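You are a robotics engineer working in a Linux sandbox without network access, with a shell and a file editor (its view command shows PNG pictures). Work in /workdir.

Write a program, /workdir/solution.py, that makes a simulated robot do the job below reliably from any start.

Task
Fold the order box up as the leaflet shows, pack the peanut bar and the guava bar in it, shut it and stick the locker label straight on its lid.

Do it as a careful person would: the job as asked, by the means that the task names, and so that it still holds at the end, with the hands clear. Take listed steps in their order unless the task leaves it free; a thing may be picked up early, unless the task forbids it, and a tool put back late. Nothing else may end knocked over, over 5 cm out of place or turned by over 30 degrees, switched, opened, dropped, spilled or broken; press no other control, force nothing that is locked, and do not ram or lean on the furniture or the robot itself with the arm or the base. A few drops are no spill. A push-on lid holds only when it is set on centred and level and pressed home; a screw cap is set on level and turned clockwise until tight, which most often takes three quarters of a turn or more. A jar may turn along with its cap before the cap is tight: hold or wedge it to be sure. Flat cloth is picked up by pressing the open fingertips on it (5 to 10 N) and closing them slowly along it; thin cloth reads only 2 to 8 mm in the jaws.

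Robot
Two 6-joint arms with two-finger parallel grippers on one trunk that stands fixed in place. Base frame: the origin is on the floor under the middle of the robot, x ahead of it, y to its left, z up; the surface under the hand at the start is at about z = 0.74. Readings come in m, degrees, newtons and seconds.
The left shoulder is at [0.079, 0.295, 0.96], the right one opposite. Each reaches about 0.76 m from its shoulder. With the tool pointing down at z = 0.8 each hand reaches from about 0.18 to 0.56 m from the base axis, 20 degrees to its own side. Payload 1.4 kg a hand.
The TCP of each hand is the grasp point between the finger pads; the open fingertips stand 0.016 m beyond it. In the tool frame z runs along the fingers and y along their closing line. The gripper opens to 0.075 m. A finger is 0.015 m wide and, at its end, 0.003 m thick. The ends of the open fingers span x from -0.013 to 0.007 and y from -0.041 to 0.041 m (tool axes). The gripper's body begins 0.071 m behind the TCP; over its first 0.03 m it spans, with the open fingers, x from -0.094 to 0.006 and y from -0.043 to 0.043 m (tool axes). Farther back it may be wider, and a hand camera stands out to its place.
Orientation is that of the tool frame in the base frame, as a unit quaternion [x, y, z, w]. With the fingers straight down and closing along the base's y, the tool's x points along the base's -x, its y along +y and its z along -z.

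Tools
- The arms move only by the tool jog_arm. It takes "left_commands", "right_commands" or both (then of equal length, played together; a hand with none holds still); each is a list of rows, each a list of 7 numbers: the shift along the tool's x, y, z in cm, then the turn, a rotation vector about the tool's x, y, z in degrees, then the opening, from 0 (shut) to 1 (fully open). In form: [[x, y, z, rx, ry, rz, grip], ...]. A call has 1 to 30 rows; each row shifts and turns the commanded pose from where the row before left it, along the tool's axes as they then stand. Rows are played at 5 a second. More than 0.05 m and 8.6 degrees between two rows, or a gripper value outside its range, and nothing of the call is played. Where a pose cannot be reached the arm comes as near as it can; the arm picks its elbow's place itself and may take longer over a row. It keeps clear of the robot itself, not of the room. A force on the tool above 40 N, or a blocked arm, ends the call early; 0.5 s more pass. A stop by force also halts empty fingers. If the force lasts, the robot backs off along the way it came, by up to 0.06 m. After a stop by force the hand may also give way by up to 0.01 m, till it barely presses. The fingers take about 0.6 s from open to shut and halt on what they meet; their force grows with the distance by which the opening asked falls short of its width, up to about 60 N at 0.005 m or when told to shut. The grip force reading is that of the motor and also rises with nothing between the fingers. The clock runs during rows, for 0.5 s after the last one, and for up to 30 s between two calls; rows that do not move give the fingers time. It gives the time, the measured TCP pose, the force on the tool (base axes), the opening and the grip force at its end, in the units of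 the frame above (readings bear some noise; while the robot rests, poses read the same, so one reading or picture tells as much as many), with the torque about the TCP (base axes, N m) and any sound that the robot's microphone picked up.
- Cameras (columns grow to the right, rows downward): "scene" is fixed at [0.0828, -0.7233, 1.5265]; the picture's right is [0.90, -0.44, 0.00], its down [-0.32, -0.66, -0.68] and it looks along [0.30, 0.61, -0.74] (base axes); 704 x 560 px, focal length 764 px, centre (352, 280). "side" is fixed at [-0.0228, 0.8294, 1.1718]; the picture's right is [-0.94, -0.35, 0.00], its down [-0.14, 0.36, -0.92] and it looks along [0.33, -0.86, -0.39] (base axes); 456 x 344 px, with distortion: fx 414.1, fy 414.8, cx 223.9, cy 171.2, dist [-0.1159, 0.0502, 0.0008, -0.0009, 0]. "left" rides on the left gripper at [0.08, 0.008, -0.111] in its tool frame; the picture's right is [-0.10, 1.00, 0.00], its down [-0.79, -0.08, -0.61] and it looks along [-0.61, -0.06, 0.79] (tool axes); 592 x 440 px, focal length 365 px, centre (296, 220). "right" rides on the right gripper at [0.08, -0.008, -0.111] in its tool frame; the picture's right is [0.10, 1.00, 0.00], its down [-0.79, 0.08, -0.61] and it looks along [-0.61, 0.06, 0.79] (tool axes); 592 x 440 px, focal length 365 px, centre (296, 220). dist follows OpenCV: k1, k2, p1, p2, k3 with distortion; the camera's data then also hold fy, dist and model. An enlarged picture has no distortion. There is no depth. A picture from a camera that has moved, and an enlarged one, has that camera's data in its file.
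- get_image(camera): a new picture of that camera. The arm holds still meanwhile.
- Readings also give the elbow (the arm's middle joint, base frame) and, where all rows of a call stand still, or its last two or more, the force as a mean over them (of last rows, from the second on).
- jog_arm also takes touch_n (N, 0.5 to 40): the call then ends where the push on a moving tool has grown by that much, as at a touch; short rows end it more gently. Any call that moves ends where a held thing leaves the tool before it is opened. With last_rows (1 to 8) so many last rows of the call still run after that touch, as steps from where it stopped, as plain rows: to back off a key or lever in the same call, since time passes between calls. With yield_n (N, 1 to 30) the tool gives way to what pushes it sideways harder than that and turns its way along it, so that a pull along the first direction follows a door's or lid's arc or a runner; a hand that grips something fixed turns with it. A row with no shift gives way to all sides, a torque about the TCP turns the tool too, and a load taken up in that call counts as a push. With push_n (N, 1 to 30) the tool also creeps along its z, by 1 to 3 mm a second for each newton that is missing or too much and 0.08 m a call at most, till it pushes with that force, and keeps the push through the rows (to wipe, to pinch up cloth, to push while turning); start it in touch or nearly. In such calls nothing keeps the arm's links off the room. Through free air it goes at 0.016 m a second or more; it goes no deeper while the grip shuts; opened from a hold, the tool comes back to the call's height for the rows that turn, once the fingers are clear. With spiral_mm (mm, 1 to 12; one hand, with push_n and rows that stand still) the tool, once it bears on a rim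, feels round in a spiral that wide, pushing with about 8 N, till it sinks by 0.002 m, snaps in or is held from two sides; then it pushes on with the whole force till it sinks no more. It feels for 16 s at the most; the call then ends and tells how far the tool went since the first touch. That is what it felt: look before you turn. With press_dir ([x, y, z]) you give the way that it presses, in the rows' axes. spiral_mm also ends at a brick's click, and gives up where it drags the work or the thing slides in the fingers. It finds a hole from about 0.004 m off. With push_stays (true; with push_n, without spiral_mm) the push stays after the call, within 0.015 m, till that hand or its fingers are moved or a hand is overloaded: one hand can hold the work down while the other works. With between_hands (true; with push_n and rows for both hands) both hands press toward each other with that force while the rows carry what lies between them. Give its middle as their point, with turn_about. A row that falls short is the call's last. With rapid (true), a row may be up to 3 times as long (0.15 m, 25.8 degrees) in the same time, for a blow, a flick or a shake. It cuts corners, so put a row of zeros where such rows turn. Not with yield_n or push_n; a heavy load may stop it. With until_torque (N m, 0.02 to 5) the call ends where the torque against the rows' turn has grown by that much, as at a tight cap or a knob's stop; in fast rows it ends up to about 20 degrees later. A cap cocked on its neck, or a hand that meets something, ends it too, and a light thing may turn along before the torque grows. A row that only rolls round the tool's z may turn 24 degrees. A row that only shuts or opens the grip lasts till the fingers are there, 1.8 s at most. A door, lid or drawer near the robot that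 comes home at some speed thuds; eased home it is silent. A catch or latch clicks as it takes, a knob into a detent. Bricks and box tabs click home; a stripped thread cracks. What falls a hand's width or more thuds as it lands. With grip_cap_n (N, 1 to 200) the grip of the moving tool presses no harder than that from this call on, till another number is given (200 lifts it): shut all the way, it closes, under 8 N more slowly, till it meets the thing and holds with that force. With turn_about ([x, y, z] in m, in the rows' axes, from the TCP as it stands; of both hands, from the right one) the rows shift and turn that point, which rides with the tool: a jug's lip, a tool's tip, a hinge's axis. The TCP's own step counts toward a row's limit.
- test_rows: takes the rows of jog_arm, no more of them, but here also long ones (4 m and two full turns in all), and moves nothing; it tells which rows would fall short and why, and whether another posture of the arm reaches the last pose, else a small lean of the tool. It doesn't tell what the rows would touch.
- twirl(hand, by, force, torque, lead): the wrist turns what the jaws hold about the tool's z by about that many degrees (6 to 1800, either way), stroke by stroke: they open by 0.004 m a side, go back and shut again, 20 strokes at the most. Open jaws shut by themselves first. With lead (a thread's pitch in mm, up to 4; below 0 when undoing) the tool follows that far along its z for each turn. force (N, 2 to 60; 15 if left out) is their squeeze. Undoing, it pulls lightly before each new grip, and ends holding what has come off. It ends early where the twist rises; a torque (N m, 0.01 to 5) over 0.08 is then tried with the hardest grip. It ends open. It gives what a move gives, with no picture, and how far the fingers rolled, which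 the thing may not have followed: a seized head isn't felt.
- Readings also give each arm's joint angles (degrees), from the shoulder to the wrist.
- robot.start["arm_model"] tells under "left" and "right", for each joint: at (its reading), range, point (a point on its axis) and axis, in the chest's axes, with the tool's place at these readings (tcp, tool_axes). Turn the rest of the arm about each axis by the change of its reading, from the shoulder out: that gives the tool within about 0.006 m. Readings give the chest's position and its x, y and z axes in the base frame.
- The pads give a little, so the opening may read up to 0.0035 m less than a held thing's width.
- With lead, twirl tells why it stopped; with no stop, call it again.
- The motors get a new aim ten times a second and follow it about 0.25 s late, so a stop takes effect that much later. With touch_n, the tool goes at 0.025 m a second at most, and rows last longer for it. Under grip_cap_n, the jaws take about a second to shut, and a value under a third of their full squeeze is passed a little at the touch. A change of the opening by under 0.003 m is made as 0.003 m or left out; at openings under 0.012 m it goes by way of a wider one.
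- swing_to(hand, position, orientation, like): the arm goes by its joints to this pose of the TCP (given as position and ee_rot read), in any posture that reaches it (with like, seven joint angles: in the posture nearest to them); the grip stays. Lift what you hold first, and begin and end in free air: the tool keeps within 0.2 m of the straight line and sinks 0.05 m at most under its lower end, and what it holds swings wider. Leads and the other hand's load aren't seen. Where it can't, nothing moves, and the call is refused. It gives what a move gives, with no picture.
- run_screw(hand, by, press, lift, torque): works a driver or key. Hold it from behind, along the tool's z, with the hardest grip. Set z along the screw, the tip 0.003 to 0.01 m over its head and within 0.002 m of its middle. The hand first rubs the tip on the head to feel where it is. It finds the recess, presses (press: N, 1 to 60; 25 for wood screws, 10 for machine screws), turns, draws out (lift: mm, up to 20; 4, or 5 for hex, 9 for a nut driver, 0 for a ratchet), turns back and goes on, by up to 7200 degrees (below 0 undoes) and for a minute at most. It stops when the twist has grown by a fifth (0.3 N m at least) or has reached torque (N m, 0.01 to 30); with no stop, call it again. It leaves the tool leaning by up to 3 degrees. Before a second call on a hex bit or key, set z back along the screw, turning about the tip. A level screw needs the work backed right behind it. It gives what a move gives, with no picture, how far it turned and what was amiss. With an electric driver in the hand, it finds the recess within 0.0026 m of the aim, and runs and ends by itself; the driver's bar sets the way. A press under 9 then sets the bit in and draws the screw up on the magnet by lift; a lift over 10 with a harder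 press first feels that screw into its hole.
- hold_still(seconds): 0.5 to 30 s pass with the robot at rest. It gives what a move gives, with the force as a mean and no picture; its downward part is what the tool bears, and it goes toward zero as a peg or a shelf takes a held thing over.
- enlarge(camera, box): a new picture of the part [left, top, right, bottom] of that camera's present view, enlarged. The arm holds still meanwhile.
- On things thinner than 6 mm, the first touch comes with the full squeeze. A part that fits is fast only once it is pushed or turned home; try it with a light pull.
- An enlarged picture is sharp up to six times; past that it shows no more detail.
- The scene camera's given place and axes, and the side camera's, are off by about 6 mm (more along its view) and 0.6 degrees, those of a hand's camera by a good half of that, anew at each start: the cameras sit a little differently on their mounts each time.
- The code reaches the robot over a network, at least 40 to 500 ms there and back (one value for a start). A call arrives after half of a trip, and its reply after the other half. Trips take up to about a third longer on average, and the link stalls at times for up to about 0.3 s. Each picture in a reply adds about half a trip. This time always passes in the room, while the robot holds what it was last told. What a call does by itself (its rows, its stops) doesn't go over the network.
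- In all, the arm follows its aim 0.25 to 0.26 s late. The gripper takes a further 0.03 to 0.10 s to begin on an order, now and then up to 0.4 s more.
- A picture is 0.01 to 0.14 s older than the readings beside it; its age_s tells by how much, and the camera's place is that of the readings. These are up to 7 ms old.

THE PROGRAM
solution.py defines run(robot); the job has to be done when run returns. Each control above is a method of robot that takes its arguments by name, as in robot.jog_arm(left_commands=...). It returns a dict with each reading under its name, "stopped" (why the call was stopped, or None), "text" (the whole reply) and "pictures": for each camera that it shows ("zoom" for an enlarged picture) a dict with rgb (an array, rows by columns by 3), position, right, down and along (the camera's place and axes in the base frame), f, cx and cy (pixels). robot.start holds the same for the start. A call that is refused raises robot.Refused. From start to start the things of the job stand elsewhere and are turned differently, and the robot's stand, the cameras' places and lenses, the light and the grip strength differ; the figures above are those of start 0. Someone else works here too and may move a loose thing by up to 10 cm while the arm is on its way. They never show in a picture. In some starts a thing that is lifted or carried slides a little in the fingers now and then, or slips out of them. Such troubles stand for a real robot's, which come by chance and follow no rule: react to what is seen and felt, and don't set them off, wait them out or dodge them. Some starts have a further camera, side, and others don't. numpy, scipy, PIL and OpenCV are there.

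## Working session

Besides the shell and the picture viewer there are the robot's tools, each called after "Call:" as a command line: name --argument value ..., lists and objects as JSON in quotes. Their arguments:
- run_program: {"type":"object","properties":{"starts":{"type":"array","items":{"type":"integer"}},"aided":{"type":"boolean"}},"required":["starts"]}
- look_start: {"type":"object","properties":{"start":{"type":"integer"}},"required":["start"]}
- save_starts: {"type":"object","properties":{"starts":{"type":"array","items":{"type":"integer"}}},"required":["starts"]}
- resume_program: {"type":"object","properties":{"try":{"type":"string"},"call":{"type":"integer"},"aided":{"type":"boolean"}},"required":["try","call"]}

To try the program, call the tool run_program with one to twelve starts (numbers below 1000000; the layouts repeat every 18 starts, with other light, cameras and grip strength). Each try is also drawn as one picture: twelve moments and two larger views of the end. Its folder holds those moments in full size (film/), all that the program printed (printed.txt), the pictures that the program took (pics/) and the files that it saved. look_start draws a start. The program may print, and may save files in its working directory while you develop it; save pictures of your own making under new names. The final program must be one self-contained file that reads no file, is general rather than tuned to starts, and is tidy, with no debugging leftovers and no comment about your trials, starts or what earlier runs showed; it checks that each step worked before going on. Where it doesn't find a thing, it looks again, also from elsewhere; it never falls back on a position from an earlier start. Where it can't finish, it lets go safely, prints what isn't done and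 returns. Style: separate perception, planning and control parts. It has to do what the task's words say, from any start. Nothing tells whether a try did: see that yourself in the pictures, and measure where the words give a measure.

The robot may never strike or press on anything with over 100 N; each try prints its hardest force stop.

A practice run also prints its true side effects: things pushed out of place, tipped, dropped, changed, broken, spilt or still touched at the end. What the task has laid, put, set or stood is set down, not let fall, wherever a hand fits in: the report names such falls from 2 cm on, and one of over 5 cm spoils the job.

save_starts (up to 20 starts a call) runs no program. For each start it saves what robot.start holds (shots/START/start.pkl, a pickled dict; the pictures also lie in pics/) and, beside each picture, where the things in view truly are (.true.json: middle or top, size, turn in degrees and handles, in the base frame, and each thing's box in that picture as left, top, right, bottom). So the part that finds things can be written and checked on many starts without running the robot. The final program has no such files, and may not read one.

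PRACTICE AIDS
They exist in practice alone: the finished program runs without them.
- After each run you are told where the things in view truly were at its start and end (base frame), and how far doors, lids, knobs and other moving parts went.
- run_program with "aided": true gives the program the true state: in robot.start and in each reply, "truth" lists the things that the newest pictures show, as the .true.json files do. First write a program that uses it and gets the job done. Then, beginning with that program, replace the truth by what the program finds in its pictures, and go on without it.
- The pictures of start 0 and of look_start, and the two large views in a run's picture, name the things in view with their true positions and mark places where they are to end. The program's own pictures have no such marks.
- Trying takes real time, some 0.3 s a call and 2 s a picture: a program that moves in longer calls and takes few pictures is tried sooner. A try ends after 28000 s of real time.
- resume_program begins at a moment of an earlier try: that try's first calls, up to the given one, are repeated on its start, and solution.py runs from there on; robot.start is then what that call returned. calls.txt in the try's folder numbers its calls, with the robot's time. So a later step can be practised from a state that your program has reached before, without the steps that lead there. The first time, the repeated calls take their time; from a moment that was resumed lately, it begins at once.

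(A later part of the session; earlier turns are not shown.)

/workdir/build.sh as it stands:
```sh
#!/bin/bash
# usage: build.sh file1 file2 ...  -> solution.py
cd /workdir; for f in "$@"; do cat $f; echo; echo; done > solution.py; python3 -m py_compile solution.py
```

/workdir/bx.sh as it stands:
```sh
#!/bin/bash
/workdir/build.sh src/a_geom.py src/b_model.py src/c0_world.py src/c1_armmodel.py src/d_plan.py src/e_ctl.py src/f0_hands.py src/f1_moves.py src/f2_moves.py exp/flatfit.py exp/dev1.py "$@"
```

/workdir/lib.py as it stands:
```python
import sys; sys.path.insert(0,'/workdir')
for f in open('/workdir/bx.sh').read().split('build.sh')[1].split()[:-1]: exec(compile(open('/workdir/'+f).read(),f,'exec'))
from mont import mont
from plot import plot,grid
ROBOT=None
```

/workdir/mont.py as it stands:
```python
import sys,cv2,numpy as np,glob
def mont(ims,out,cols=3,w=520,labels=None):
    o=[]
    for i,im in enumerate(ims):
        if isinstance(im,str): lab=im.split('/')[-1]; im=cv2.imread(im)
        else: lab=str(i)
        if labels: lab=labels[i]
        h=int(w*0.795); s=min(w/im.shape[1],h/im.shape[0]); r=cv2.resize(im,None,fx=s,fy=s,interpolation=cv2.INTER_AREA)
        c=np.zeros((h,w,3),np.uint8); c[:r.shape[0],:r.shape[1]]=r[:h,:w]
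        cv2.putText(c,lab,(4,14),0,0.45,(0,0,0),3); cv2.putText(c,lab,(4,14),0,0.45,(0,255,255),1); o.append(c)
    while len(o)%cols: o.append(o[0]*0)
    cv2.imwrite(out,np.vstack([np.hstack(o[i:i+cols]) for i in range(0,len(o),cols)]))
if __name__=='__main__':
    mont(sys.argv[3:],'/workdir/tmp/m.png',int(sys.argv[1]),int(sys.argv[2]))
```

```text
truly, parts that move: order box right outer wall turns from 90 (shut) to 0 (open) degrees: -0 at the start, -0 to 90.4 on the way, 89.5 at the end; order box right wall top turns from 90 (shut) to 0 (open) degrees: 0 at the start, 0 to 96 on the way, 88 at the end; order box right back ear turns from 90 (shut) to 0 (open) degrees: 0 at the start, -32.1 to 154 on the way, 89.5 at the end; order box right inner wall turns from 90 (shut) to 0 (open) degrees: 0 at the start, 0 to 109.4 on the way, 91.3 at the end; order box right front ear turns from 90 (shut) to 0 (open) degrees: -0 at the start, -40.3 to 151.3 on the way, 89.5 at the end; order box back wall turns from 90 (shut) to 0 (open) degrees: -0 at the start, -0 to 149 on the way, 91.2 at the end; order box front wall turns from 90 (shut) to 0 (open) degrees: 0 at the start, 0 to 149.7 on the way, 89.3 at the end; order box right lid wing turns from 90 (shut) to 0 (open) degrees: 0 at the start, 0 to 159 on the way, 94.8 at the end

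start 146: the program ran to its end; ended at 1517 s after 858 calls; force stops 0; side effects: none; picture: runs/118_start146/film.png
truly, at the start (base frame, m): order box middle [0.505, -0.015, 0.741], turned 50.0 degrees; peanut bar middle [0.351, 0.287, 0.748], turned -108.0 degrees; order box inside top [0.502, -0.013, 0.743], turned 50.0 degrees; guava bar middle [0.509, 0.317, 0.748], turned 155.0 degrees; locker label middle [0.495, -0.291, 0.815], turned -90.0 degrees; order box tuck flap middle [0.314, 0.146, 0.741], turned to -0.0 degrees (shut 90.0, open 0.0); order box lid middle [0.376, 0.094, 0.741], turned to -0.0 degrees (shut 90.0, open 0.0); order box left lid wing middle [0.308, 0.016, 0.741], turned to 0.0 degrees (shut 90.0, open 0.0); order box right lid wing middle [0.441, 0.174, 0.741], turned to 0.0 degrees (shut 90.0, open 0.0); order box back wall middle [0.44, 0.04, 0.741], turned to -0.0 degrees (shut 90.0, open 0.0); order box left back ear middle [0.367, -0.049, 0.741], turned to 0.0 degrees (shut 90.0, open 0.0); order box right back ear middle [0.515, 0.127, 0.741], turned to 0.0 degrees (shut 90.0, open 0.0); label feeder middle [0.555, -0.291, 0.777], turned -90.0 degrees; order box left outer wall middle [0.426, -0.109, 0.741], turned to -0.0 degrees (shut 90.0, open 0.0); order box right outer wall middle [0.584, 0.078, 0.741], turned to -0.0 degrees (shut 90.0, open 0.0); order box left wall top middle [0.405, -0.134, 0.741], turned to 0.0 degrees (shut 90.0, open 0.0)
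truly, at the end (base frame, m): order box middle [0.375, 0.059, 0.741], turned -89.0 degrees; peanut bar middle [0.378, 0.027, 0.751], turned -90.0 degrees; order box inside top [0.379, 0.059, 0.743], turned -89.0 degrees; guava bar middle [0.374, 0.092, 0.751], turned 90.0 degrees; locker label middle [0.374, 0.058, 0.799], turned -89.0 degrees; order box left wall top middle [0.374, 0.15, 0.8], turned to 89.7 degrees (shut 90.0, open 0.0); order box left front ear middle [0.342, 0.149, 0.77], turned to 89.5 degrees (shut 90.0, open 0.0); order box left outer wall middle [0.374, 0.153, 0.771], turned to 89.5 degrees (shut 90.0, open 0.0); order box left inner wall middle [0.374, 0.146, 0.771], turned to 89.6 degrees (shut 90.0, open 0.0); order box left lid wing middle [0.374, 0.14, 0.776], turned to 94.0 degrees (shut 90.0, open 0.0); order box right wall top middle [0.376, -0.031, 0.8], turned to 89.2 degrees (shut 90.0, open 0.0); label feeder middle [0.555, -0.291, 0.777], turned -90.0 degrees; order box left back ear middle [0.405, 0.15, 0.769], turned to 89.5 degrees (shut 90.0, open 0.0); order box right outer wall middle [0.376, -0.034, 0.771], turned to 89.5 degrees (shut 90.0, open 0.0); order box right front ear middle [0.344, -0.031, 0.77], turned to 89.5 degrees (shut 90.0, open 0.0); order box right inner wall middle [0.376, -0.027, 0.771], turned to 90.1 degrees (shut 90.0, open 0.0)
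truly, parts that move: order box tuck flap turns from 90 (shut) to 0 (open) degrees: -0 at the start, -0 to 130.5 on the way, 88.3 at the end; order box lid turns from 90 (shut) to 0 (open) degrees: -0 at the start, -4.2 to 91.2 on the way, 91.2 at the end; order box left lid wing turns from 90 (shut) to 0 (open) degrees: 0 at the start, 0 to 157.6 on the way, 94 at the end; order box right lid wing turns from 90 (shut) to 0 (open) degrees: 0 at the start, 0 to 158.8 on the way, 94.8 at the end; order box back wall turns from 90 (shut) to 0 (open) degrees: -0 at the start, -0 to 148.3 on the way, 91.2 at the end; order box left back ear turns from 90 (shut) to 0 (open) degrees: 0 at the start, -28.7 to 145.8 on the way, 89.5 at the end; order box right back ear turns from 90 (shut) to 0 (open) degrees: 0 at the start, -28.7 to 148.5 on the way, 89.5 at the end; order box left outer wall turns from 90 (shut) to 0 (open) degrees: -0 at the start, -0 to 90.5 on the way, 89.5 at the end

start 147: the program ran to its end; ended at 1362 s after 824 calls; force stops 1, the hardest at 41 N; side effects: none; picture: runs/118_start147/film.png
truly, at the start (base frame, m): order box middle [0.367, 0.088, 0.741], turned -108.0 degrees; peanut bar middle [0.354, 0.493, 0.748], turned 53.0 degrees; order box inside top [0.371, 0.087, 0.743], turned -108.0 degrees; guava bar middle [0.563, 0.324, 0.748], turned -10.0 degrees; locker label middle [0.464, -0.288, 0.815], turned -52.0 degrees; order box right front ear middle [0.252, 0.004, 0.741], turned to -0.0 degrees (shut 90.0, open 0.0); order box left front ear middle [0.322, 0.223, 0.741], turned to -0.0 degrees (shut 90.0, open 0.0); order box right outer wall middle [0.33, -0.029, 0.741], turned to -0.0 degrees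 (shut 90.0, open 0.0); order box right wall top middle [0.32, -0.06, 0.741], turned to 0.0 degrees (shut 90.0, open 0.0); order box left wall top middle [0.415, 0.235, 0.741], turned to 0.0 degrees (shut 90.0, open 0.0); order box right inner wall middle [0.31, -0.09, 0.741], turned to 0.0 degrees (shut 90.0, open 0.0); order box left outer wall middle [0.405, 0.204, 0.741], turned to -0.0 degrees (shut 90.0, open 0.0); order box left inner wall middle [0.424, 0.265, 0.741], turned to 0.0 degrees (shut 90.0, open 0.0); order box front wall middle [0.286, 0.114, 0.741], turned to 0.0 degrees (shut 90.0, open 0.0); order box right back ear middle [0.412, -0.047, 0.741], turned to 0.0 degrees (shut 90.0, open 0.0); order box left back ear middle [0.482, 0.171, 0.741], turned to 0.0 degrees (shut 90.0, open 0.0)
truly, at the end (base frame, m): order box middle [0.386, 0.079, 0.741], turned -60.0 degrees; peanut bar middle [0.405, 0.052, 0.751], turned 120.0 degrees; order box inside top [0.39, 0.081, 0.743], turned -60.0 degrees; guava bar middle [0.373, 0.108, 0.751], turned -61.0 degrees; locker label middle [0.387, 0.08, 0.799], turned -60.0 degrees; label feeder middle [0.511, -0.251, 0.777], turned -52.0 degrees; order box left wall top middle [0.341, 0.157, 0.8], turned to 87.5 degrees (shut 90.0, open 0.0); order box left back ear middle [0.368, 0.173, 0.769], turned to 89.5 degrees (shut 90.0, open 0.0); order box left outer wall middle [0.34, 0.16, 0.771], turned to 89.5 degrees (shut 90.0, open 0.0); order box left inner wall middle [0.343, 0.154, 0.771], turned to 91.8 degrees (shut 90.0, open 0.0); order box left lid wing middle [0.347, 0.148, 0.776], turned to 96.8 degrees (shut 90.0, open 0.0); order box left front ear middle [0.314, 0.141, 0.77], turned to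 89.5 degrees (shut 90.0, open 0.0); order box lid middle [0.386, 0.079, 0.797], turned to 91.2 degrees (shut 90.0, open 0.0); order box right wall top middle [0.431, 0.001, 0.8], turned to 89.1 degrees (shut 90.0, open 0.0); order box right front ear middle [0.403, -0.015, 0.77], turned to 89.5 degrees (shut 90.0, open 0.0); order box back wall middle [0.435, 0.107, 0.771], turned to 91.2 degrees (shut 90.0, open 0.0)
truly, parts that move: order box right front ear turns from 90 (shut) to 0 (open) degrees: -0 at the start, -27.9 to 155 on the way, 89.5 at the end; order box left front ear turns from 90 (shut) to 0 (open) degrees: -0 at the start, -27.9 to 157.9 on the way, 89.5 at the end; order box right outer wall turns from 90 (shut) to 0 (open) degrees: -0 at the start, -0 to 90.5 on the way, 89.5 at the end; order box right wall top turns from 90 (shut) to 0 (open) degrees: 0 at the start, -0.1 to 97.6 on the way, 89.1 at the end; order box left wall top turns from 90 (shut) to 0 (open) degrees: 0 at the start, -0.3 to 96.4 on the way, 87.5 at the end; order box right inner wall turns from 90 (shut) to 0 (open) degrees: 0 at the start, 0 to 109.3 on the way, 90.2 at the end; order box left outer wall turns from 90 (shut) to 0 (open) degrees: -0 at the start, -0 to 90.5 on the way, 89.5 at the end; order box left inner wall turns from 90 (shut) to 0 (open) degrees: 0 at the start, 0 to 109.6 on the way, 91.8 at the end

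start 148: the program ran to its end; ended at 1322 s after 799 calls; force stops 0; side effects: none; picture: runs/118_start148/film.png
truly, at the start (base frame, m): order box middle [0.365, 0.065, 0.741], turned -96.0 degrees; peanut bar middle [0.58, 0.353, 0.748], turned 123.0 degrees; order box inside top [0.369, 0.064, 0.743], turned -96.0 degrees; guava bar middle [0.319, 0.309, 0.748], turned 105.0 degrees; locker label middle [0.524, -0.265, 0.815], turned -123.0 degrees; order box right wall top middle [0.348, -0.089, 0.741], turned to 0.0 degrees (shut 90.0, open 0.0); order box right outer wall middle [0.352, -0.057, 0.741], turned to -0.0 degrees (shut 90.0, open 0.0); order box right inner wall middle [0.345, -0.121, 0.741], turned to 0.0 degrees (shut 90.0, open 0.0); order box right front ear middle [0.269, -0.04, 0.741], turned to -0.0 degrees (shut 90.0, open 0.0); order box left inner wall middle [0.386, 0.25, 0.741], turned to 0.0 degrees (shut 90.0, open 0.0); order box left wall top middle [0.382, 0.219, 0.741], turned to 0.0 degrees (shut 90.0, open 0.0); order box left outer wall middle [0.379, 0.186, 0.741], turned to -0.0 degrees (shut 90.0, open 0.0); order box right back ear middle [0.437, -0.059, 0.741], turned to 0.0 degrees (shut 90.0, open 0.0); order box left front ear middle [0.294, 0.188, 0.741], turned to -0.0 degrees (shut 90.0, open 0.0); order box front wall middle [0.281, 0.074, 0.741], turned to 0.0 degrees (shut 90.0, open 0.0); order box left back ear middle [0.461, 0.17, 0.741], turned to 0.0 degrees (shut 90.0, open 0.0)
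truly, at the end (base frame, m): order box middle [0.393, 0.026, 0.741], turned -91.0 degrees; peanut bar middle [0.394, -0.005, 0.751], turned 88.0 degrees; order box inside top [0.397, 0.026, 0.743], turned -91.0 degrees; guava bar middle [0.393, 0.059, 0.751], turned 89.0 degrees; locker label middle [0.393, 0.027, 0.799], turned -91.0 degrees; order box right wall top middle [0.391, -0.064, 0.8], turned to 88.9 degrees (shut 90.0, open 0.0); order box right front ear middle [0.359, -0.063, 0.77], turned to 89.5 degrees (shut 90.0, open 0.0); order box left wall top middle [0.395, 0.116, 0.8], turned to 90.2 degrees (shut 90.0, open 0.0); order box right outer wall middle [0.391, -0.067, 0.771], turned to 89.5 degrees (shut 90.0, open 0.0); order box right inner wall middle [0.391, -0.06, 0.771], turned to 90.4 degrees (shut 90.0, open 0.0); order box left front ear middle [0.363, 0.117, 0.77], turned to 89.5 degrees (shut 90.0, open 0.0); order box right lid wing middle [0.392, -0.054, 0.776], turned to 95.2 degrees (shut 90.0, open 0.0); order box left outer wall middle [0.395, 0.12, 0.771], turned to 89.5 degrees (shut 90.0, open 0.0); order box left inner wall middle [0.395, 0.113, 0.771], turned to 89.1 degrees (shut 90.0, open 0.0); order box left lid wing middle [0.395, 0.106, 0.776], turned to 95.0 degrees (shut 90.0, open 0.0); order box right back ear middle [0.422, -0.065, 0.769], turned to 89.5 degrees (shut 90.0, open 0.0)
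truly, parts that move: order box right wall top turns from 90 (shut) to 0 (open) degrees: 0 at the start, -0.2 to 94.3 on the way, 88.9 at the end; order box right outer wall turns from 90 (shut) to 0 (open) degrees: -0 at the start, -0 to 90.4 on the way, 89.5 at the end; order box right inner wall turns from 90 (shut) to 0 (open) degrees: 0 at the start, 0 to 109.1 on the way, 90.4 at the end; order box right front ear turns from 90 (shut) to 0 (open) degrees: -0 at the start, -31.8 to 152.6 on the way, 89.5 at the end; order box left inner wall turns from 90 (shut) to 0 (open) degrees: 0 at the start, 0 to 99.5 on the way, 89.1 at the end; order box left wall top turns from 90 (shut) to 0 (open) degrees: 0 at the start, -0.3 to 98.8 on the way, 90.2 at the end; order box left outer wall turns from 90 (shut) to 0 (open) degrees: -0 at the start, -0 to 90.4 on the way, 89.5 at the end; order box right back ear turns from 90 (shut) to 0 (open) degrees: 0 at the start, -27.8 to 156.5 on the way, 89.5 at the end

start 149: the program ran to its end; ended at 1420 s after 784 calls; force stops 2, the hardest at 40 N; side effects: none; picture: runs/118_start149/film.png
truly, at the start (base frame, m): order box middle [0.343, 0.112, 0.741], turned -90.0 degrees; peanut bar middle [0.304, 0.381, 0.748], turned -28.0 degrees; order box inside top [0.347, 0.112, 0.743], turned -90.0 degrees; guava bar middle [0.4, 0.425, 0.748], turned -176.0 degrees; locker label middle [0.49, -0.283, 0.815], turned -78.0 degrees; order box right front ear middle [0.259, -0.003, 0.741], turned to -0.0 degrees (shut 90.0, open 0.0); order box left wall top middle [0.341, 0.267, 0.741], turned to 0.0 degrees (shut 90.0, open 0.0); order box left outer wall middle [0.342, 0.235, 0.741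], turned to -0.0 degrees (shut 90.0, open 0.0); order box left front ear middle [0.258, 0.226, 0.741], turned to -0.0 degrees (shut 90.0, open 0.0); order box left inner wall middle [0.341, 0.299, 0.741], turned to 0.0 degrees (shut 90.0, open 0.0); order box right outer wall middle [0.344, -0.01, 0.741], turned to -0.0 degrees (shut 90.0, open 0.0); order box right wall top middle [0.344, -0.043, 0.741], turned to 0.0 degrees (shut 90.0, open 0.0); order box right inner wall middle [0.344, -0.074, 0.741], turned to 0.0 degrees (shut 90.0, open 0.0); order box front wall middle [0.257, 0.112, 0.741], turned to 0.0 degrees (shut 90.0, open 0.0); order box left back ear middle [0.426, 0.228, 0.741], turned to 0.0 degrees (shut 90.0, open 0.0); order box right back ear middle [0.428, -0.002, 0.741], turned to 0.0 degrees (shut 90.0, open 0.0)
truly, at the end (base frame, m): order box middle [0.371, 0.072, 0.741], turned -89.0 degrees; peanut bar middle [0.379, 0.041, 0.751], turned -89.0 degrees; order box inside top [0.375, 0.072, 0.743], turned -89.0 degrees; guava bar middle [0.368, 0.106, 0.751], turned 90.0 degrees; locker label middle [0.371, 0.072, 0.799], turned -90.0 degrees; order box left wall top middle [0.369, 0.162, 0.8], turned to 86.7 degrees (shut 90.0, open 0.0); order box left outer wall middle [0.369, 0.165, 0.771], turned to 89.5 degrees (shut 90.0, open 0.0); label feeder middle [0.549, -0.271, 0.777], turned -78.0 degrees; order box left inner wall middle [0.37, 0.158, 0.771], turned to 92.6 degrees (shut 90.0, open 0.0); order box left back ear middle [0.4, 0.162, 0.769], turned to 89.5 degrees (shut 90.0, open 0.0); order box left lid wing middle [0.37, 0.152, 0.776], turned to 94.4 degrees (shut 90.0, open 0.0); order box left front ear middle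 [0.338, 0.161, 0.77], turned to 89.5 degrees (shut 90.0, open 0.0); order box right wall top middle [0.373, -0.019, 0.8], turned to 89.9 degrees (shut 90.0, open 0.0); order box right outer wall middle [0.373, -0.022, 0.771], turned to 89.5 degrees (shut 90.0, open 0.0); order box right front ear middle [0.341, -0.019, 0.77], turned to 89.5 degrees (shut 90.0, open 0.0); order box right inner wall middle [0.373, -0.015, 0.771], turned to 89.4 degrees (shut 90.0, open 0.0)
truly, parts that move: order box right front ear turns from 90 (shut) to 0 (open) degrees: -0 at the start, -28.3 to 152.3 on the way, 89.5 at the end; order box left wall top turns from 90 (shut) to 0 (open) degrees: 0 at the start, -0.2 to 89.9 on the way, 86.7 at the end; order box left outer wall turns from 90 (shut) to 0 (open) degrees: -0 at the start, -2.8 to 90.9 on the way, 89.5 at the end; order box left front ear turns from 90 (shut) to 0 (open) degrees: -0 at the start, -28.3 to 168.8 on the way, 89.5 at the end; order box left inner wall turns from 90 (shut) to 0 (open) degrees: 0 at the start, 0 to 109.9 on the way, 92.6 at the end; order box right outer wall turns from 90 (shut) to 0 (open) degrees: -0 at the start, -0 to 90.5 on the way, 89.5 at the end; order box right wall top turns from 90 (shut) to 0 (open) degrees: 0 at the start, -0.1 to 97.8 on the way, 89.9 at the end; order box right inner wall turns from 90 (shut) to 0 (open) degrees: 0 at the start, 0 to 107.7 on the way, 89.4 at the end

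start 150: the program ran to its end; ended at 1051 s after 595 calls; force stops 1, the hardest at 62 N; side effects: none; picture: runs/118_start150/film.png
truly, at the start (base frame, m): order box middle [0.383, 0.064, 0.741], turned -81.0 degrees; peanut bar middle [0.291, 0.34, 0.748], turned -121.0 degrees; order box inside top [0.386, 0.065, 0.743], turned -81.0 degrees; guava bar middle [0.489, 0.389, 0.748], turned 20.0 degrees; locker label middle [0.399, -0.27, 0.815], turned -128.0 degrees; order box left inner wall middle [0.355, 0.249, 0.741], turned to 0.0 degrees (shut 90.0, open 0.0); order box left wall top middle [0.359, 0.217, 0.741], turned to 0.0 degrees (shut 90.0, open 0.0); order box right front ear middle [0.317, -0.062, 0.741], turned to -0.0 degrees (shut 90.0, open 0.0); order box left outer wall middle [0.364, 0.185, 0.741], turned to -0.0 degrees (shut 90.0, open 0.0); order box front wall middle [0.298, 0.051, 0.741], turned to 0.0 degrees (shut 90.0, open 0.0); order box left back ear middle [0.449, 0.19, 0.741], turned to 0.0 degrees (shut 90.0, open 0.0); order box left front ear middle [0.282, 0.165, 0.741], turned to -0.0 degrees (shut 90.0, open 0.0); order box right outer wall middle [0.401, -0.057, 0.741], turned to -0.0 degrees (shut 90.0, open 0.0); order box right wall top middle [0.406, -0.089, 0.741], turned to 0.0 degrees (shut 90.0, open 0.0); order box right inner wall middle [0.411, -0.121, 0.741], turned to 0.0 degrees (shut 90.0, open 0.0); order box left lid wing middle [0.535, 0.192, 0.741], turned to 0.0 degrees (shut 90.0, open 0.0)
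truly, at the end (base frame, m): order box middle [0.293, 0.059, 0.799], turned -77.0 degrees; peanut bar middle [0.378, 0.51, 0.748], turned -90.0 degrees; order box inside top [0.294, 0.059, 0.795], turned -77.0 degrees; guava bar middle [0.489, 0.389, 0.748], turned 20.0 degrees; locker label middle [0.399, -0.27, 0.815], turned -128.0 degrees; order box left front ear middle [0.3, 0.153, 0.831], turned to 89.5 degrees (shut 90.0, open 0.0); label feeder middle [0.446, -0.307, 0.777], turned -128.0 degrees; order box left outer wall middle [0.3, 0.156, 0.799], turned to 89.5 degrees (shut 90.0, open 0.0); order box left inner wall middle [0.302, 0.15, 0.799], turned to 89.5 degrees (shut 90.0, open 0.0); order box left wall top middle [0.328, 0.16, 0.798], turned to 89.7 degrees (shut 90.0, open 0.0); order box left back ear middle [0.297, 0.153, 0.768], turned to 89.5 degrees (shut 90.0, open 0.0); order box right wall top middle [0.365, -0.064, 0.798], turned to 54.3 degrees (shut 90.0, open 0.0); order box right outer wall middle [0.338, -0.049, 0.798], turned to 41.7 degrees (shut 90.0, open 0.0); order box front wall middle [0.322, 0.066, 0.855], turned to 89.4 degrees (shut 90.0, open 0.0); order box right front ear middle [0.341, -0.023, 0.83], turned to 88.9 degrees (shut 90.0, open 0.0); order box right inner wall middle [0.371, -0.035, 0.797], turned to 63.4 degrees (shut 90.0, open 0.0)
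truly, parts that move: order box left inner wall turns from 90 (shut) to 0 (open) degrees: 0 at the start, 0 to 99.8 on the way, 89.5 at the end; order box left wall top turns from 90 (shut) to 0 (open) degrees: 0 at the start, -0.2 to 91 on the way, 89.7 at the end; order box right front ear turns from 90 (shut) to 0 (open) degrees: -0 at the start, -37.5 to 152.2 on the way, 88.9 at the end; order box left outer wall turns from 90 (shut) to 0 (open) degrees: -0 at the start, -0 to 90.5 on the way, 89.5 at the end; order box front wall turns from 90 (shut) to 0 (open) degrees: 0 at the start, 0 to 149 on the way, 89.4 at the end; order box left back ear turns from 90 (shut) to 0 (open) degrees: 0 at the start, -31.9 to 151.1 on the way, 89.5 at the end; order box left front ear turns from 90 (shut) to 0 (open) degrees: -0 at the start, -37 to 157.2 on the way, 89.5 at the end; order box right outer wall turns from 90 (shut) to 0 (open) degrees: -0 at the start, -0 to 90.5 on the way, 41.7 at the end
Stopped at 'right side wall': the box isn't seen. Not done: right side wall, packing the peanut bar, packing the guava bar, tuck flap, left wing, right wing, shutting the lid, laying the label, pressing the label on.

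start 151: the program ran to its end; ended at 1331 s after 848 calls; force stops 0; side effects: none; picture: runs/118_start151/film.png
truly, at the start (base frame, m): order box middle [0.375, -0.113, 0.741], turned -105.0 degrees; peanut bar middle [0.368, 0.25, 0.748], turned 167.0 degrees; order box inside top [0.379, -0.114, 0.743], turned -105.0 degrees; guava bar middle [0.535, 0.125, 0.748], turned -66.0 degrees; locker label middle [0.565, -0.361, 0.815], turned -119.0 degrees; order box left front ear middle [0.323, 0.019, 0.741], turned to -0.0 degrees (shut 90.0, open 0.0); order box front wall middle [0.292, -0.091, 0.741], turned to 0.0 degrees (shut 90.0, open 0.0); order box right front ear middle [0.264, -0.203, 0.741], turned to -0.0 degrees (shut 90.0, open 0.0); order box left wall top middle [0.414, 0.037, 0.741], turned to 0.0 degrees (shut 90.0, open 0.0); order box right outer wall middle [0.344, -0.231, 0.741], turned to -0.0 degrees (shut 90.0, open 0.0); order box left outer wall middle [0.406, 0.005, 0.741], turned to -0.0 degrees (shut 90.0, open 0.0); order box left inner wall middle [0.422, 0.067, 0.741], turned to 0.0 degrees (shut 90.0, open 0.0); order box right wall top middle [0.335, -0.263, 0.741], turned to 0.0 degrees (shut 90.0, open 0.0); order box right inner wall middle [0.327, -0.294, 0.741], turned to 0.0 degrees (shut 90.0, open 0.0); order box back wall middle [0.458, -0.135, 0.741], turned to -0.0 degrees (shut 90.0, open 0.0); order box right back ear middle [0.427, -0.246, 0.741], turned to 0.0 degrees (shut 90.0, open 0.0)
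truly, at the end (base frame, m): order box middle [0.381, 0.037, 0.741], turned -90.0 degrees; peanut bar middle [0.381, 0.002, 0.751], turned 90.0 degrees; order box inside top [0.385, 0.037, 0.743], turned -90.0 degrees; guava bar middle [0.381, 0.067, 0.751], turned -90.0 degrees; locker label middle [0.379, 0.035, 0.799], turned -89.0 degrees; order box left wall top middle [0.381, 0.127, 0.8], turned to 87.5 degrees (shut 90.0, open 0.0); order box right wall top middle [0.381, -0.053, 0.8], turned to 89.6 degrees (shut 90.0, open 0.0); order box left front ear middle [0.349, 0.127, 0.77], turned to 89.5 degrees (shut 90.0, open 0.0); order box right front ear middle [0.349, -0.053, 0.77], turned to 89.5 degrees (shut 90.0, open 0.0); order box left outer wall middle [0.381, 0.131, 0.771], turned to 89.5 degrees (shut 90.0, open 0.0); order box left inner wall middle [0.381, 0.123, 0.771], turned to 91.8 degrees (shut 90.0, open 0.0); order box left lid wing middle [0.381, 0.117, 0.776], turned to 96.7 degrees (shut 90.0, open 0.0); order box left back ear middle [0.412, 0.127, 0.769], turned to 89.5 degrees (shut 90.0, open 0.0); order box right outer wall middle [0.381, -0.057, 0.771], turned to 89.5 degrees (shut 90.0, open 0.0); order box right inner wall middle [0.381, -0.049, 0.771], turned to 89.7 degrees (shut 90.0, open 0.0); order box right lid wing middle [0.381, -0.043, 0.776], turned to 94.9 degrees (shut 90.0, open 0.0)
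truly, parts that move: order box left front ear turns from 90 (shut) to 0 (open) degrees: -0 at the start, -29.6 to 156.3 on the way, 89.5 at the end; order box front wall turns from 90 (shut) to 0 (open) degrees: 0 at the start, 0 to 147.2 on the way, 89.2 at the end; order box right front ear turns from 90 (shut) to 0 (open) degrees: -0 at the start, -29.6 to 151.8 on the way, 89.5 at the end; order box left wall top turns from 90 (shut) to 0 (open) degrees: 0 at the start, -0.2 to 92.9 on the way, 87.5 at the end; order box right outer wall turns from 90 (shut) to 0 (open) degrees: -0 at the start, -0 to 90.4 on the way, 89.5 at the end; order box left outer wall turns from 90 (shut) to 0 (open) degrees: -0 at the start, -0 to 90.5 on the way, 89.5 at the end; order box left inner wall turns from 90 (shut) to 0 (open) degrees: 0 at the start, 0 to 109.5 on the way, 91.8 at the end; order box right wall top turns from 90 (shut) to 0 (open) degrees: 0 at the start, -0.2 to 98.1 on the way, 89.6 at the end

start 152: the program ran to its end; ended at 1323 s after 810 calls; force stops 1, the hardest at 40 N; side effects: none; picture: runs/118_start152/film.png
truly, at the start (base frame, m): order box middle [0.255, 0.04, 0.741], turned -97.0 degrees; peanut bar middle [0.293, 0.349, 0.748], turned -24.0 degrees; order box inside top [0.259, 0.039, 0.743], turned -97.0 degrees; guava bar middle [0.476, 0.243, 0.748], turned 57.0 degrees; locker label middle [0.448, -0.336, 0.815], turned -70.0 degrees; order box left inner wall middle [0.278, 0.225, 0.741], turned to 0.0 degrees (shut 90.0, open 0.0); order box left wall top middle [0.274, 0.193, 0.741], turned to 0.0 degrees (shut 90.0, open 0.0); order box left back ear middle [0.353, 0.143, 0.741], turned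 to 0.0 degrees (shut 90.0, open 0.0); order box left outer wall middle [0.27, 0.161, 0.741], turned to -0.0 degrees (shut 90.0, open 0.0); order box left lid wing middle [0.437, 0.121, 0.741], turned to 0.0 degrees (shut 90.0, open 0.0); order box left front ear middle [0.186, 0.164, 0.741], turned to -0.0 degrees (shut 90.0, open 0.0); order box right outer wall middle [0.24, -0.082, 0.741], turned to -0.0 degrees (shut 90.0, open 0.0); order box right wall top middle [0.236, -0.114, 0.741], turned to 0.0 degrees (shut 90.0, open 0.0); order box right inner wall middle [0.232, -0.146, 0.741], turned to 0.0 degrees (shut 90.0, open 0.0); order box right back ear middle [0.324, -0.085, 0.741], turned to 0.0 degrees (shut 90.0, open 0.0); order box back wall middle [0.34, 0.029, 0.741], turned to -0.0 degrees (shut 90.0, open 0.0)
truly, at the end (base frame, m): order box middle [0.386, 0.036, 0.741], turned -61.0 degrees; peanut bar middle [0.405, 0.01, 0.751], turned -61.0 degrees; order box inside top [0.39, 0.038, 0.743], turned -61.0 degrees; guava bar middle [0.371, 0.066, 0.751], turned 119.0 degrees; locker label middle [0.391, 0.037, 0.799], turned -61.0 degrees; order box left wall top middle [0.343, 0.116, 0.8], turned to 86.9 degrees (shut 90.0, open 0.0); label feeder middle [0.504, -0.316, 0.777], turned -70.0 degrees; order box left back ear middle [0.371, 0.13, 0.769], turned to 89.5 degrees (shut 90.0, open 0.0); order box left outer wall middle [0.342, 0.118, 0.771], turned to 89.5 degrees (shut 90.0, open 0.0); order box right wall top middle [0.43, -0.043, 0.8], turned to 90.3 degrees (shut 90.0, open 0.0); order box left inner wall middle [0.345, 0.112, 0.771], turned to 92.3 degrees (shut 90.0, open 0.0); order box left lid wing middle [0.349, 0.107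, 0.776], turned to 96.0 degrees (shut 90.0, open 0.0); order box right outer wall middle [0.431, -0.046, 0.771], turned to 89.5 degrees (shut 90.0, open 0.0); order box right inner wall middle [0.428, -0.04, 0.771], turned to 88.9 degrees (shut 90.0, open 0.0); order box right lid wing middle [0.425, -0.034, 0.776], turned to 95.5 degrees (shut 90.0, open 0.0); order box right back ear middle [0.457, -0.028, 0.769], turned to 89.5 degrees (shut 90.0, open 0.0)
truly, parts that move: order box left inner wall turns from 90 (shut) to 0 (open) degrees: 0 at the start, 0 to 109.2 on the way, 92.3 at the end; order box left wall top turns from 90 (shut) to 0 (open) degrees: 0 at the start, -0.2 to 94.2 on the way, 86.9 at the end; order box left back ear turns from 90 (shut) to 0 (open) degrees: 0 at the start, -30.8 to 154.3 on the way, 89.5 at the end; order box left outer wall turns from 90 (shut) to 0 (open) degrees: -0 at the start, -0.2 to 90.4 on the way, 89.5 at the end; order box left lid wing turns from 90 (shut) to 0 (open) degrees: 0 at the start, 0 to 160.9 on the way, 96 at the end; order box left front ear turns from 90 (shut) to 0 (open) degrees: -0 at the start, -29.4 to 152.9 on the way, 89.5 at the end; order box right outer wall turns from 90 (shut) to 0 (open) degrees: -0 at the start, -0 to 90.4 on the way, 89.5 at the end; order box right wall top turns from 90 (shut) to 0 (open) degrees: 0 at the start, -0.1 to 94 on the way, 90.3 at the end

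start 153: the program ran to its end; ended at 1280 s after 756 calls; force stops 0; side effects: none; picture: runs/118_start153/film.png
truly, at the start (base frame, m): order box middle [0.279, 0.074, 0.741], turned -80.0 degrees; peanut bar middle [0.357, 0.291, 0.748], turned 128.0 degrees; order box inside top [0.283, 0.074, 0.743], turned -80.0 degrees; guava bar middle [0.491, 0.35, 0.748], turned -134.0 degrees; locker label middle [0.355, -0.359, 0.815], turned -107.0 degrees; order box right outer wall middle [0.302, -0.047, 0.741], turned to -0.0 degrees (shut 90.0, open 0.0); order box right front ear middle [0.218, -0.054, 0.741], turned to -0.0 degrees (shut 90.0, open 0.0); order box right wall top middle [0.308, -0.079, 0.741], turned to 0.0 degrees (shut 90.0, open 0.0); order box right inner wall middle [0.313, -0.11, 0.741], turned to 0.0 degrees (shut 90.0, open 0.0); order box left back ear middle [0.341, 0.202, 0.741], turned to 0.0 degrees (shut 90.0, open 0.0); order box right back ear middle [0.383, -0.024, 0.741], turned to 0.0 degrees (shut 90.0, open 0.0); order box left wall top middle [0.251, 0.226, 0.741], turned to 0.0 degrees (shut 90.0, open 0.0); order box front wall middle [0.196, 0.058, 0.741], turned to 0.0 degrees (shut 90.0, open 0.0); order box left inner wall middle [0.246, 0.257, 0.741], turned to 0.0 degrees (shut 90.0, open 0.0); order box left outer wall middle [0.257, 0.194, 0.741], turned to -0.0 degrees (shut 90.0, open 0.0); order box left lid wing middle [0.428, 0.206, 0.741], turned to 0.0 degrees (shut 90.0, open 0.0)
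truly, at the end (base frame, m): order box middle [0.393, 0.032, 0.741], turned -92.0 degrees; peanut bar middle [0.391, -0.001, 0.751], turned 87.0 degrees; order box inside top [0.397, 0.032, 0.743], turned -92.0 degrees; guava bar middle [0.395, 0.064, 0.751], turned -92.0 degrees; locker label middle [0.392, 0.03, 0.799], turned -90.0 degrees; label feeder middle [0.412, -0.376, 0.777], turned -107.0 degrees; order box right wall top middle [0.39, -0.058, 0.8], turned to 89.0 degrees (shut 90.0, open 0.0); order box right outer wall middle [0.39, -0.061, 0.771], turned to 89.5 degrees (shut 90.0, open 0.0); order box right front ear middle [0.358, -0.057, 0.77], turned to 89.5 degrees (shut 90.0, open 0.0); order box right inner wall middle [0.39, -0.054, 0.771], turned to 90.3 degrees (shut 90.0, open 0.0); order box right lid wing middle [0.39, -0.048, 0.776], turned to 95.1 degrees (shut 90.0, open 0.0); order box right back ear middle [0.421, -0.059, 0.769], turned to 89.5 degrees (shut 90.0, open 0.0); order box left front ear middle [0.364, 0.124, 0.77], turned to 89.5 degrees (shut 90.0, open 0.0); order box left wall top middle [0.396, 0.123, 0.8], turned to 86.9 degrees (shut 90.0, open 0.0); order box left outer wall middle [0.397, 0.126, 0.771], turned to 89.5 degrees (shut 90.0, open 0.0); order box left inner wall middle [0.396, 0.119, 0.771], turned to 92.4 degrees (shut 90.0, open 0.0)
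truly, parts that move: order box right outer wall turns from 90 (shut) to 0 (open) degrees: -0 at the start, -0 to 90.4 on the way, 89.5 at the end; order box right front ear turns from 90 (shut) to 0 (open) degrees: -0 at the start, -30.1 to 150.9 on the way, 89.5 at the end; order box right wall top turns from 90 (shut) to 0 (open) degrees: 0 at the start, -0.3 to 91.9 on the way, 89 at the end; order box right inner wall turns from 90 (shut) to 0 (open) degrees: 0 at the start, 0 to 108.9 on the way, 90.3 at the end; order box left back ear turns from 90 (shut) to 0 (open) degrees: 0 at the start, -27.3 to 156.2 on the way, 89.5 at the end; order box right back ear turns from 90 (shut) to 0 (open) degrees: 0 at the start, -27.3 to 154.3 on the way, 89.5 at the end; order box left wall top turns from 90 (shut) to 0 (open) degrees: 0 at the start, -0.2 to 90.1 on the way, 86.9 at the end; order box front wall turns from 90 (shut) to 0 (open) degrees: 0 at the start, 0 to 147.4 on the way, 89.2 at the end

start 160: the program ran to its end; ended at 1434 s after 885 calls; force stops 1, the hardest at 40 N; side effects: none; picture: runs/118_start160/film.png
truly, at the start (base frame, m): order box middle [0.251, 0.02, 0.741], turned -64.0 degrees; peanut bar middle [0.29, 0.287, 0.748], turned -146.0 degrees; order box inside top [0.254, 0.021, 0.743], turned -64.0 degrees; guava bar middle [0.431, 0.332, 0.748], turned -130.0 degrees; locker label middle [0.474, -0.346, 0.815], turned -51.0 degrees; order box right outer wall middle [0.305, -0.09, 0.741], turned to -0.0 degrees (shut 90.0, open 0.0); order box right wall top middle [0.319, -0.119, 0.741], turned to 0.0 degrees (shut 90.0, open 0.0); order box right inner wall middle [0.333, -0.148, 0.741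], turned to 0.0 degrees (shut 90.0, open 0.0); order box right back ear middle [0.377, -0.046, 0.741], turned to 0.0 degrees (shut 90.0, open 0.0); order box right front ear middle [0.226, -0.121, 0.741], turned to -0.0 degrees (shut 90.0, open 0.0); order box back wall middle [0.327, 0.058, 0.741], turned to -0.0 degrees (shut 90.0, open 0.0); order box right lid wing middle [0.449, 0.003, 0.741], turned to 0.0 degrees (shut 90.0, open 0.0); order box front wall middle [0.174, -0.018, 0.741], turned to 0.0 degrees (shut 90.0, open 0.0); order box left back ear middle [0.275, 0.16, 0.741], turned to 0.0 degrees (shut 90.0, open 0.0); order box left lid wing middle [0.357, 0.188, 0.741], turned to 0.0 degrees (shut 90.0, open 0.0); order box lid middle [0.402, 0.095, 0.741], turned to -0.0 degrees (shut 90.0, open 0.0)
truly, at the end (base frame, m): order box middle [0.39, 0.029, 0.741], turned -61.0 degrees; peanut bar middle [0.407, 0.003, 0.751], turned -61.0 degrees; order box inside top [0.393, 0.031, 0.743], turned -61.0 degrees; guava bar middle [0.376, 0.058, 0.751], turned -62.0 degrees; locker label middle [0.392, 0.03, 0.799], turned -61.0 degrees; label feeder middle [0.521, -0.308, 0.777], turned -51.0 degrees; order box right wall top middle [0.433, -0.05, 0.8], turned to 89.0 degrees (shut 90.0, open 0.0); order box right front ear middle [0.405, -0.065, 0.769], turned to 89.5 degrees (shut 90.0, open 0.0); order box left wall top middle [0.347, 0.109, 0.8], turned to 90.2 degrees (shut 90.0, open 0.0); order box left back ear middle [0.374, 0.123, 0.769], turned to 89.5 degrees (shut 90.0, open 0.0); order box right outer wall middle [0.434, -0.053, 0.771], turned to 89.5 degrees (shut 90.0, open 0.0); order box left outer wall middle [0.345, 0.111, 0.771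], turned to 89.5 degrees (shut 90.0, open 0.0); order box right inner wall middle [0.431, -0.047, 0.771], turned to 90.3 degrees (shut 90.0, open 0.0); order box right lid wing middle [0.428, -0.041, 0.776], turned to 95.9 degrees (shut 90.0, open 0.0); order box left inner wall middle [0.349, 0.105, 0.771], turned to 89.1 degrees (shut 90.0, open 0.0); order box left lid wing middle [0.352, 0.1, 0.776], turned to 96.1 degrees (shut 90.0, open 0.0)
truly, parts that move: order box right outer wall turns from 90 (shut) to 0 (open) degrees: -0 at the start, -0.1 to 90.4 on the way, 89.5 at the end; order box right wall top turns from 90 (shut) to 0 (open) degrees: 0 at the start, -0.2 to 97.1 on the way, 89 at the end; order box right inner wall turns from 90 (shut) to 0 (open) degrees: 0 at the start, -0.1 to 106.6 on the way, 90.3 at the end; order box right back ear turns from 90 (shut) to 0 (open) degrees: 0 at the start, -39.7 to 152.1 on the way, 89.5 at the end; order box right front ear turns from 90 (shut) to 0 (open) degrees: -0 at the start, -27.9 to 153.9 on the way, 89.5 at the end; order box back wall turns from 90 (shut) to 0 (open) degrees: -0 at the start, -0 to 150.9 on the way, 91.1 at the end; order box right lid wing turns from 90 (shut) to 0 (open) degrees: 0 at the start, 0 to 160.8 on the way, 95.9 at the end; order box front wall turns from 90 (shut) to 0 (open) degrees: 0 at the start, 0 to 146.8 on the way, 89.3 at the end
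```

```bash
cd /workdir; cp -r src src_good1; cp solution.py solution_good1.py
ls runs/118_start150 | head; sed -n 1,3p runs/118_start150/calls.txt | cut -c1-300; grep -n -i "stop" runs/118_start150/calls.txt | cut -c1-200 | tail; awk 'NR>470' runs/118_start150/calls.txt | cut -c1-60 | paste - - - | cut -c1-200
```

```text
calls.txt
film
film.png
pics
printed.txt
solution.py
1 3.0 s jog_arm
2 7.0 s jog_arm
3 7.1 s enlarge
471 812.4 s enlarge	472 814.8 s jog_arm	473 815.9 s jog_arm
474 819.1 s jog_arm	475 820.2 s jog_arm	476 824.2 s jog_arm
477 824.6 s enlarge	478 824.8 s enlarge	479 825.0 s enlarge
480 826.6 s jog_arm	481 827.7 s jog_arm	482 833.6 s jog_arm
483 839.6 s jog_arm	484 845.5 s jog_arm	485 846.4 s jog_arm
486 847.4 s jog_arm	487 849.9 s jog_arm	488 850.8 s jog_arm
489 852.9 s jog_arm	490 856.8 s jog_arm	491 859.6 s jog_arm
492 859.8 s enlarge	493 860.1 s enlarge	494 860.3 s enlarge
495 860.6 s enlarge	496 865.7 s jog_arm	497 866.0 s enlarge
498 866.2 s enlarge	499 866.4 s enlarge	500 868.8 s jog_arm
501 869.9 s jog_arm	502 872.8 s jog_arm	503 875.4 s jog_arm
504 876.5 s jog_arm	505 878.4 s jog_arm	506 879.2 s jog_arm
507 881.3 s jog_arm	508 883.9 s jog_arm	509 884.1 s enlarge
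510 884.3 s enlarge	511 884.5 s enlarge	512 884.8 s enlarge
513 888.0 s jog_arm	514 888.2 s enlarge	515 888.4 s enlarge
516 888.6 s enlarge	517 891.1 s jog_arm	518 894.3 s jog_arm
519 895.4 s jog_arm	520 899.7 s jog_arm	521 899.8 s enlarge
522 900.0 s enlarge	523 900.3 s enlarge	524 906.3 s jog_arm
525 909.2 s jog_arm	526 917.9 s hold_still	527 922.0 s jog_arm
528 923.7 s jog_arm	529 926.4 s jog_arm	530 927.3 s swing_to
531 928.1 s swing_to	532 929.2 s jog_arm	533 930.9 s jog_arm
534 931.7 s jog_arm	535 934.0 s jog_arm	536 935.0 s jog_arm
537 937.1 s jog_arm	538 938.0 s jog_arm	539 940.1 s jog_arm
540 942.7 s jog_arm	541 947.2 s jog_arm	542 947.4 s enlarge
543 947.6 s enlarge	544 947.8 s enlarge	545 948.0 s enlarge
546 955.2 s jog_arm	547 955.3 s enlarge	548 955.6 s enlarge
549 955.8 s enlarge	550 958.2 s jog_arm	551 959.3 s jog_arm
552 961.1 s jog_arm	553 964.4 s jog_arm	554 966.0 s jog_arm
555 966.9 s jog_arm	556 969.4 s jog_arm	557 974.0 s jog_arm
558 974.1 s enlarge	559 974.3 s enlarge	560 974.6 s enlarge
561 974.8 s enlarge	562 984.3 s enlarge	563 984.5 s enlarge
564 984.8 s enlarge	565 985.0 s enlarge	566 996.9 s jog_arm
567 997.9 s swing_to	568 999.7 s jog_arm	569 999.9 s enlarge
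570 1000.1 s enlarge	571 1000.3 s enlarge	572 1007.5 s enlarge
573 1007.8 s enlarge	574 1008.0 s enlarge	575 1015.0 s jog_arm
576 1016.6 s jog_arm	577 1017.5 s jog_arm	578 1019.7 s jog_arm
579 1022.2 s jog_arm	580 1022.4 s enlarge	581 1022.6 s enlarge
582 1022.9 s enlarge	583 1023.1 s enlarge	584 1032.1 s enlarge
585 1032.3 s enlarge	586 1032.6 s enlarge	587 1032.8 s enlarge
588 1041.6 s enlarge	589 1041.8 s enlarge	590 1042.1 s enlarge
591 1042.3 s enlarge	592 1050.0 s enlarge	593 1050.2 s enlarge
594 1050.5 s enlarge	595 1050.7 s enlarge	
```

View /workdir/runs/118_start152/film.png

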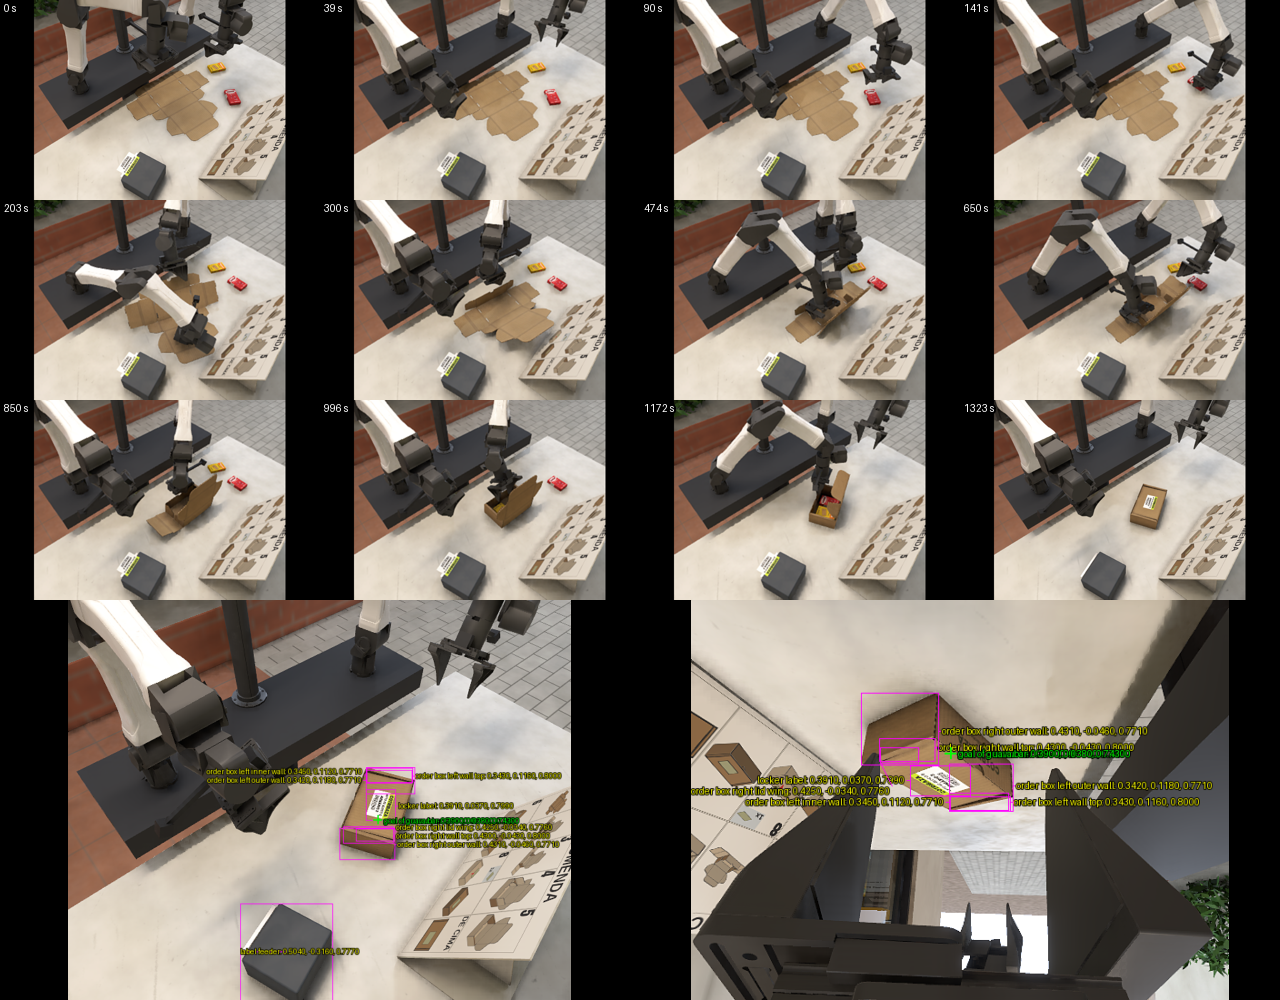

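```bash
cd /workdir && cat off.py | head -40; ls runs/118_start150/pics | tail -3; ls runs/118_start150/pics | wc -l; grep -c "enlarge\|get_image" runs/118_start150/calls.txt; grep -n "def show" -A12 lib.py dev/*.py | cut -c1-260
```

```text
# offline: python3 off.py script.py  (runs script inside the namespace of the current sources)
import sys,os,types,glob; src=open(sys.argv[1]).read() if len(sys.argv)>1 and sys.argv[1]!='-' else sys.stdin.read(); os.chdir('/workdir/tmp'); sys.path.insert(0,'/workdir')
m=types.ModuleType('sol'); sys.modules['sol']=m; G=m.__dict__
for f in sorted(glob.glob('/workdir/src/*.py'))+sorted(glob.glob('/workdir/dev/*.py')): exec(compile(open(f).read(),f,'exec'),G)
G['DRY']=True; G['ROBOT']=object(); G['ARGS']=sys.argv[2:]; exec(src,G)
646_zoom.png
647_zoom.json
647_zoom.png
592
292
dev/c_replay.py:27:def show(*spec,n=None,W=None):
dev/c_replay.py-28-    vs=[pic(r,k) for r,ks in zip(spec[::2],spec[1::2]) for k in ks]; montage([overlay(v) for v in vs],[v.tag for v in vs],n,W); return vs
dev/c_replay.py-29-def ck(run,n):
dev/c_replay.py-30-    global JOB,V
dev/c_replay.py-31-    JOB,V=Uk(open('/workdir/runs/%s/ck_%d.pkl'%(run.replace('_','_start'),n),'rb')).load(); return JOB
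dev/c_replay.py-32-def conv(W,A,stage=9): return W if isinstance(W,dict) else {n:(A[n]-20,A[n]+10) if stage<4 and n in EARS else (-10,165) for n in W}
```

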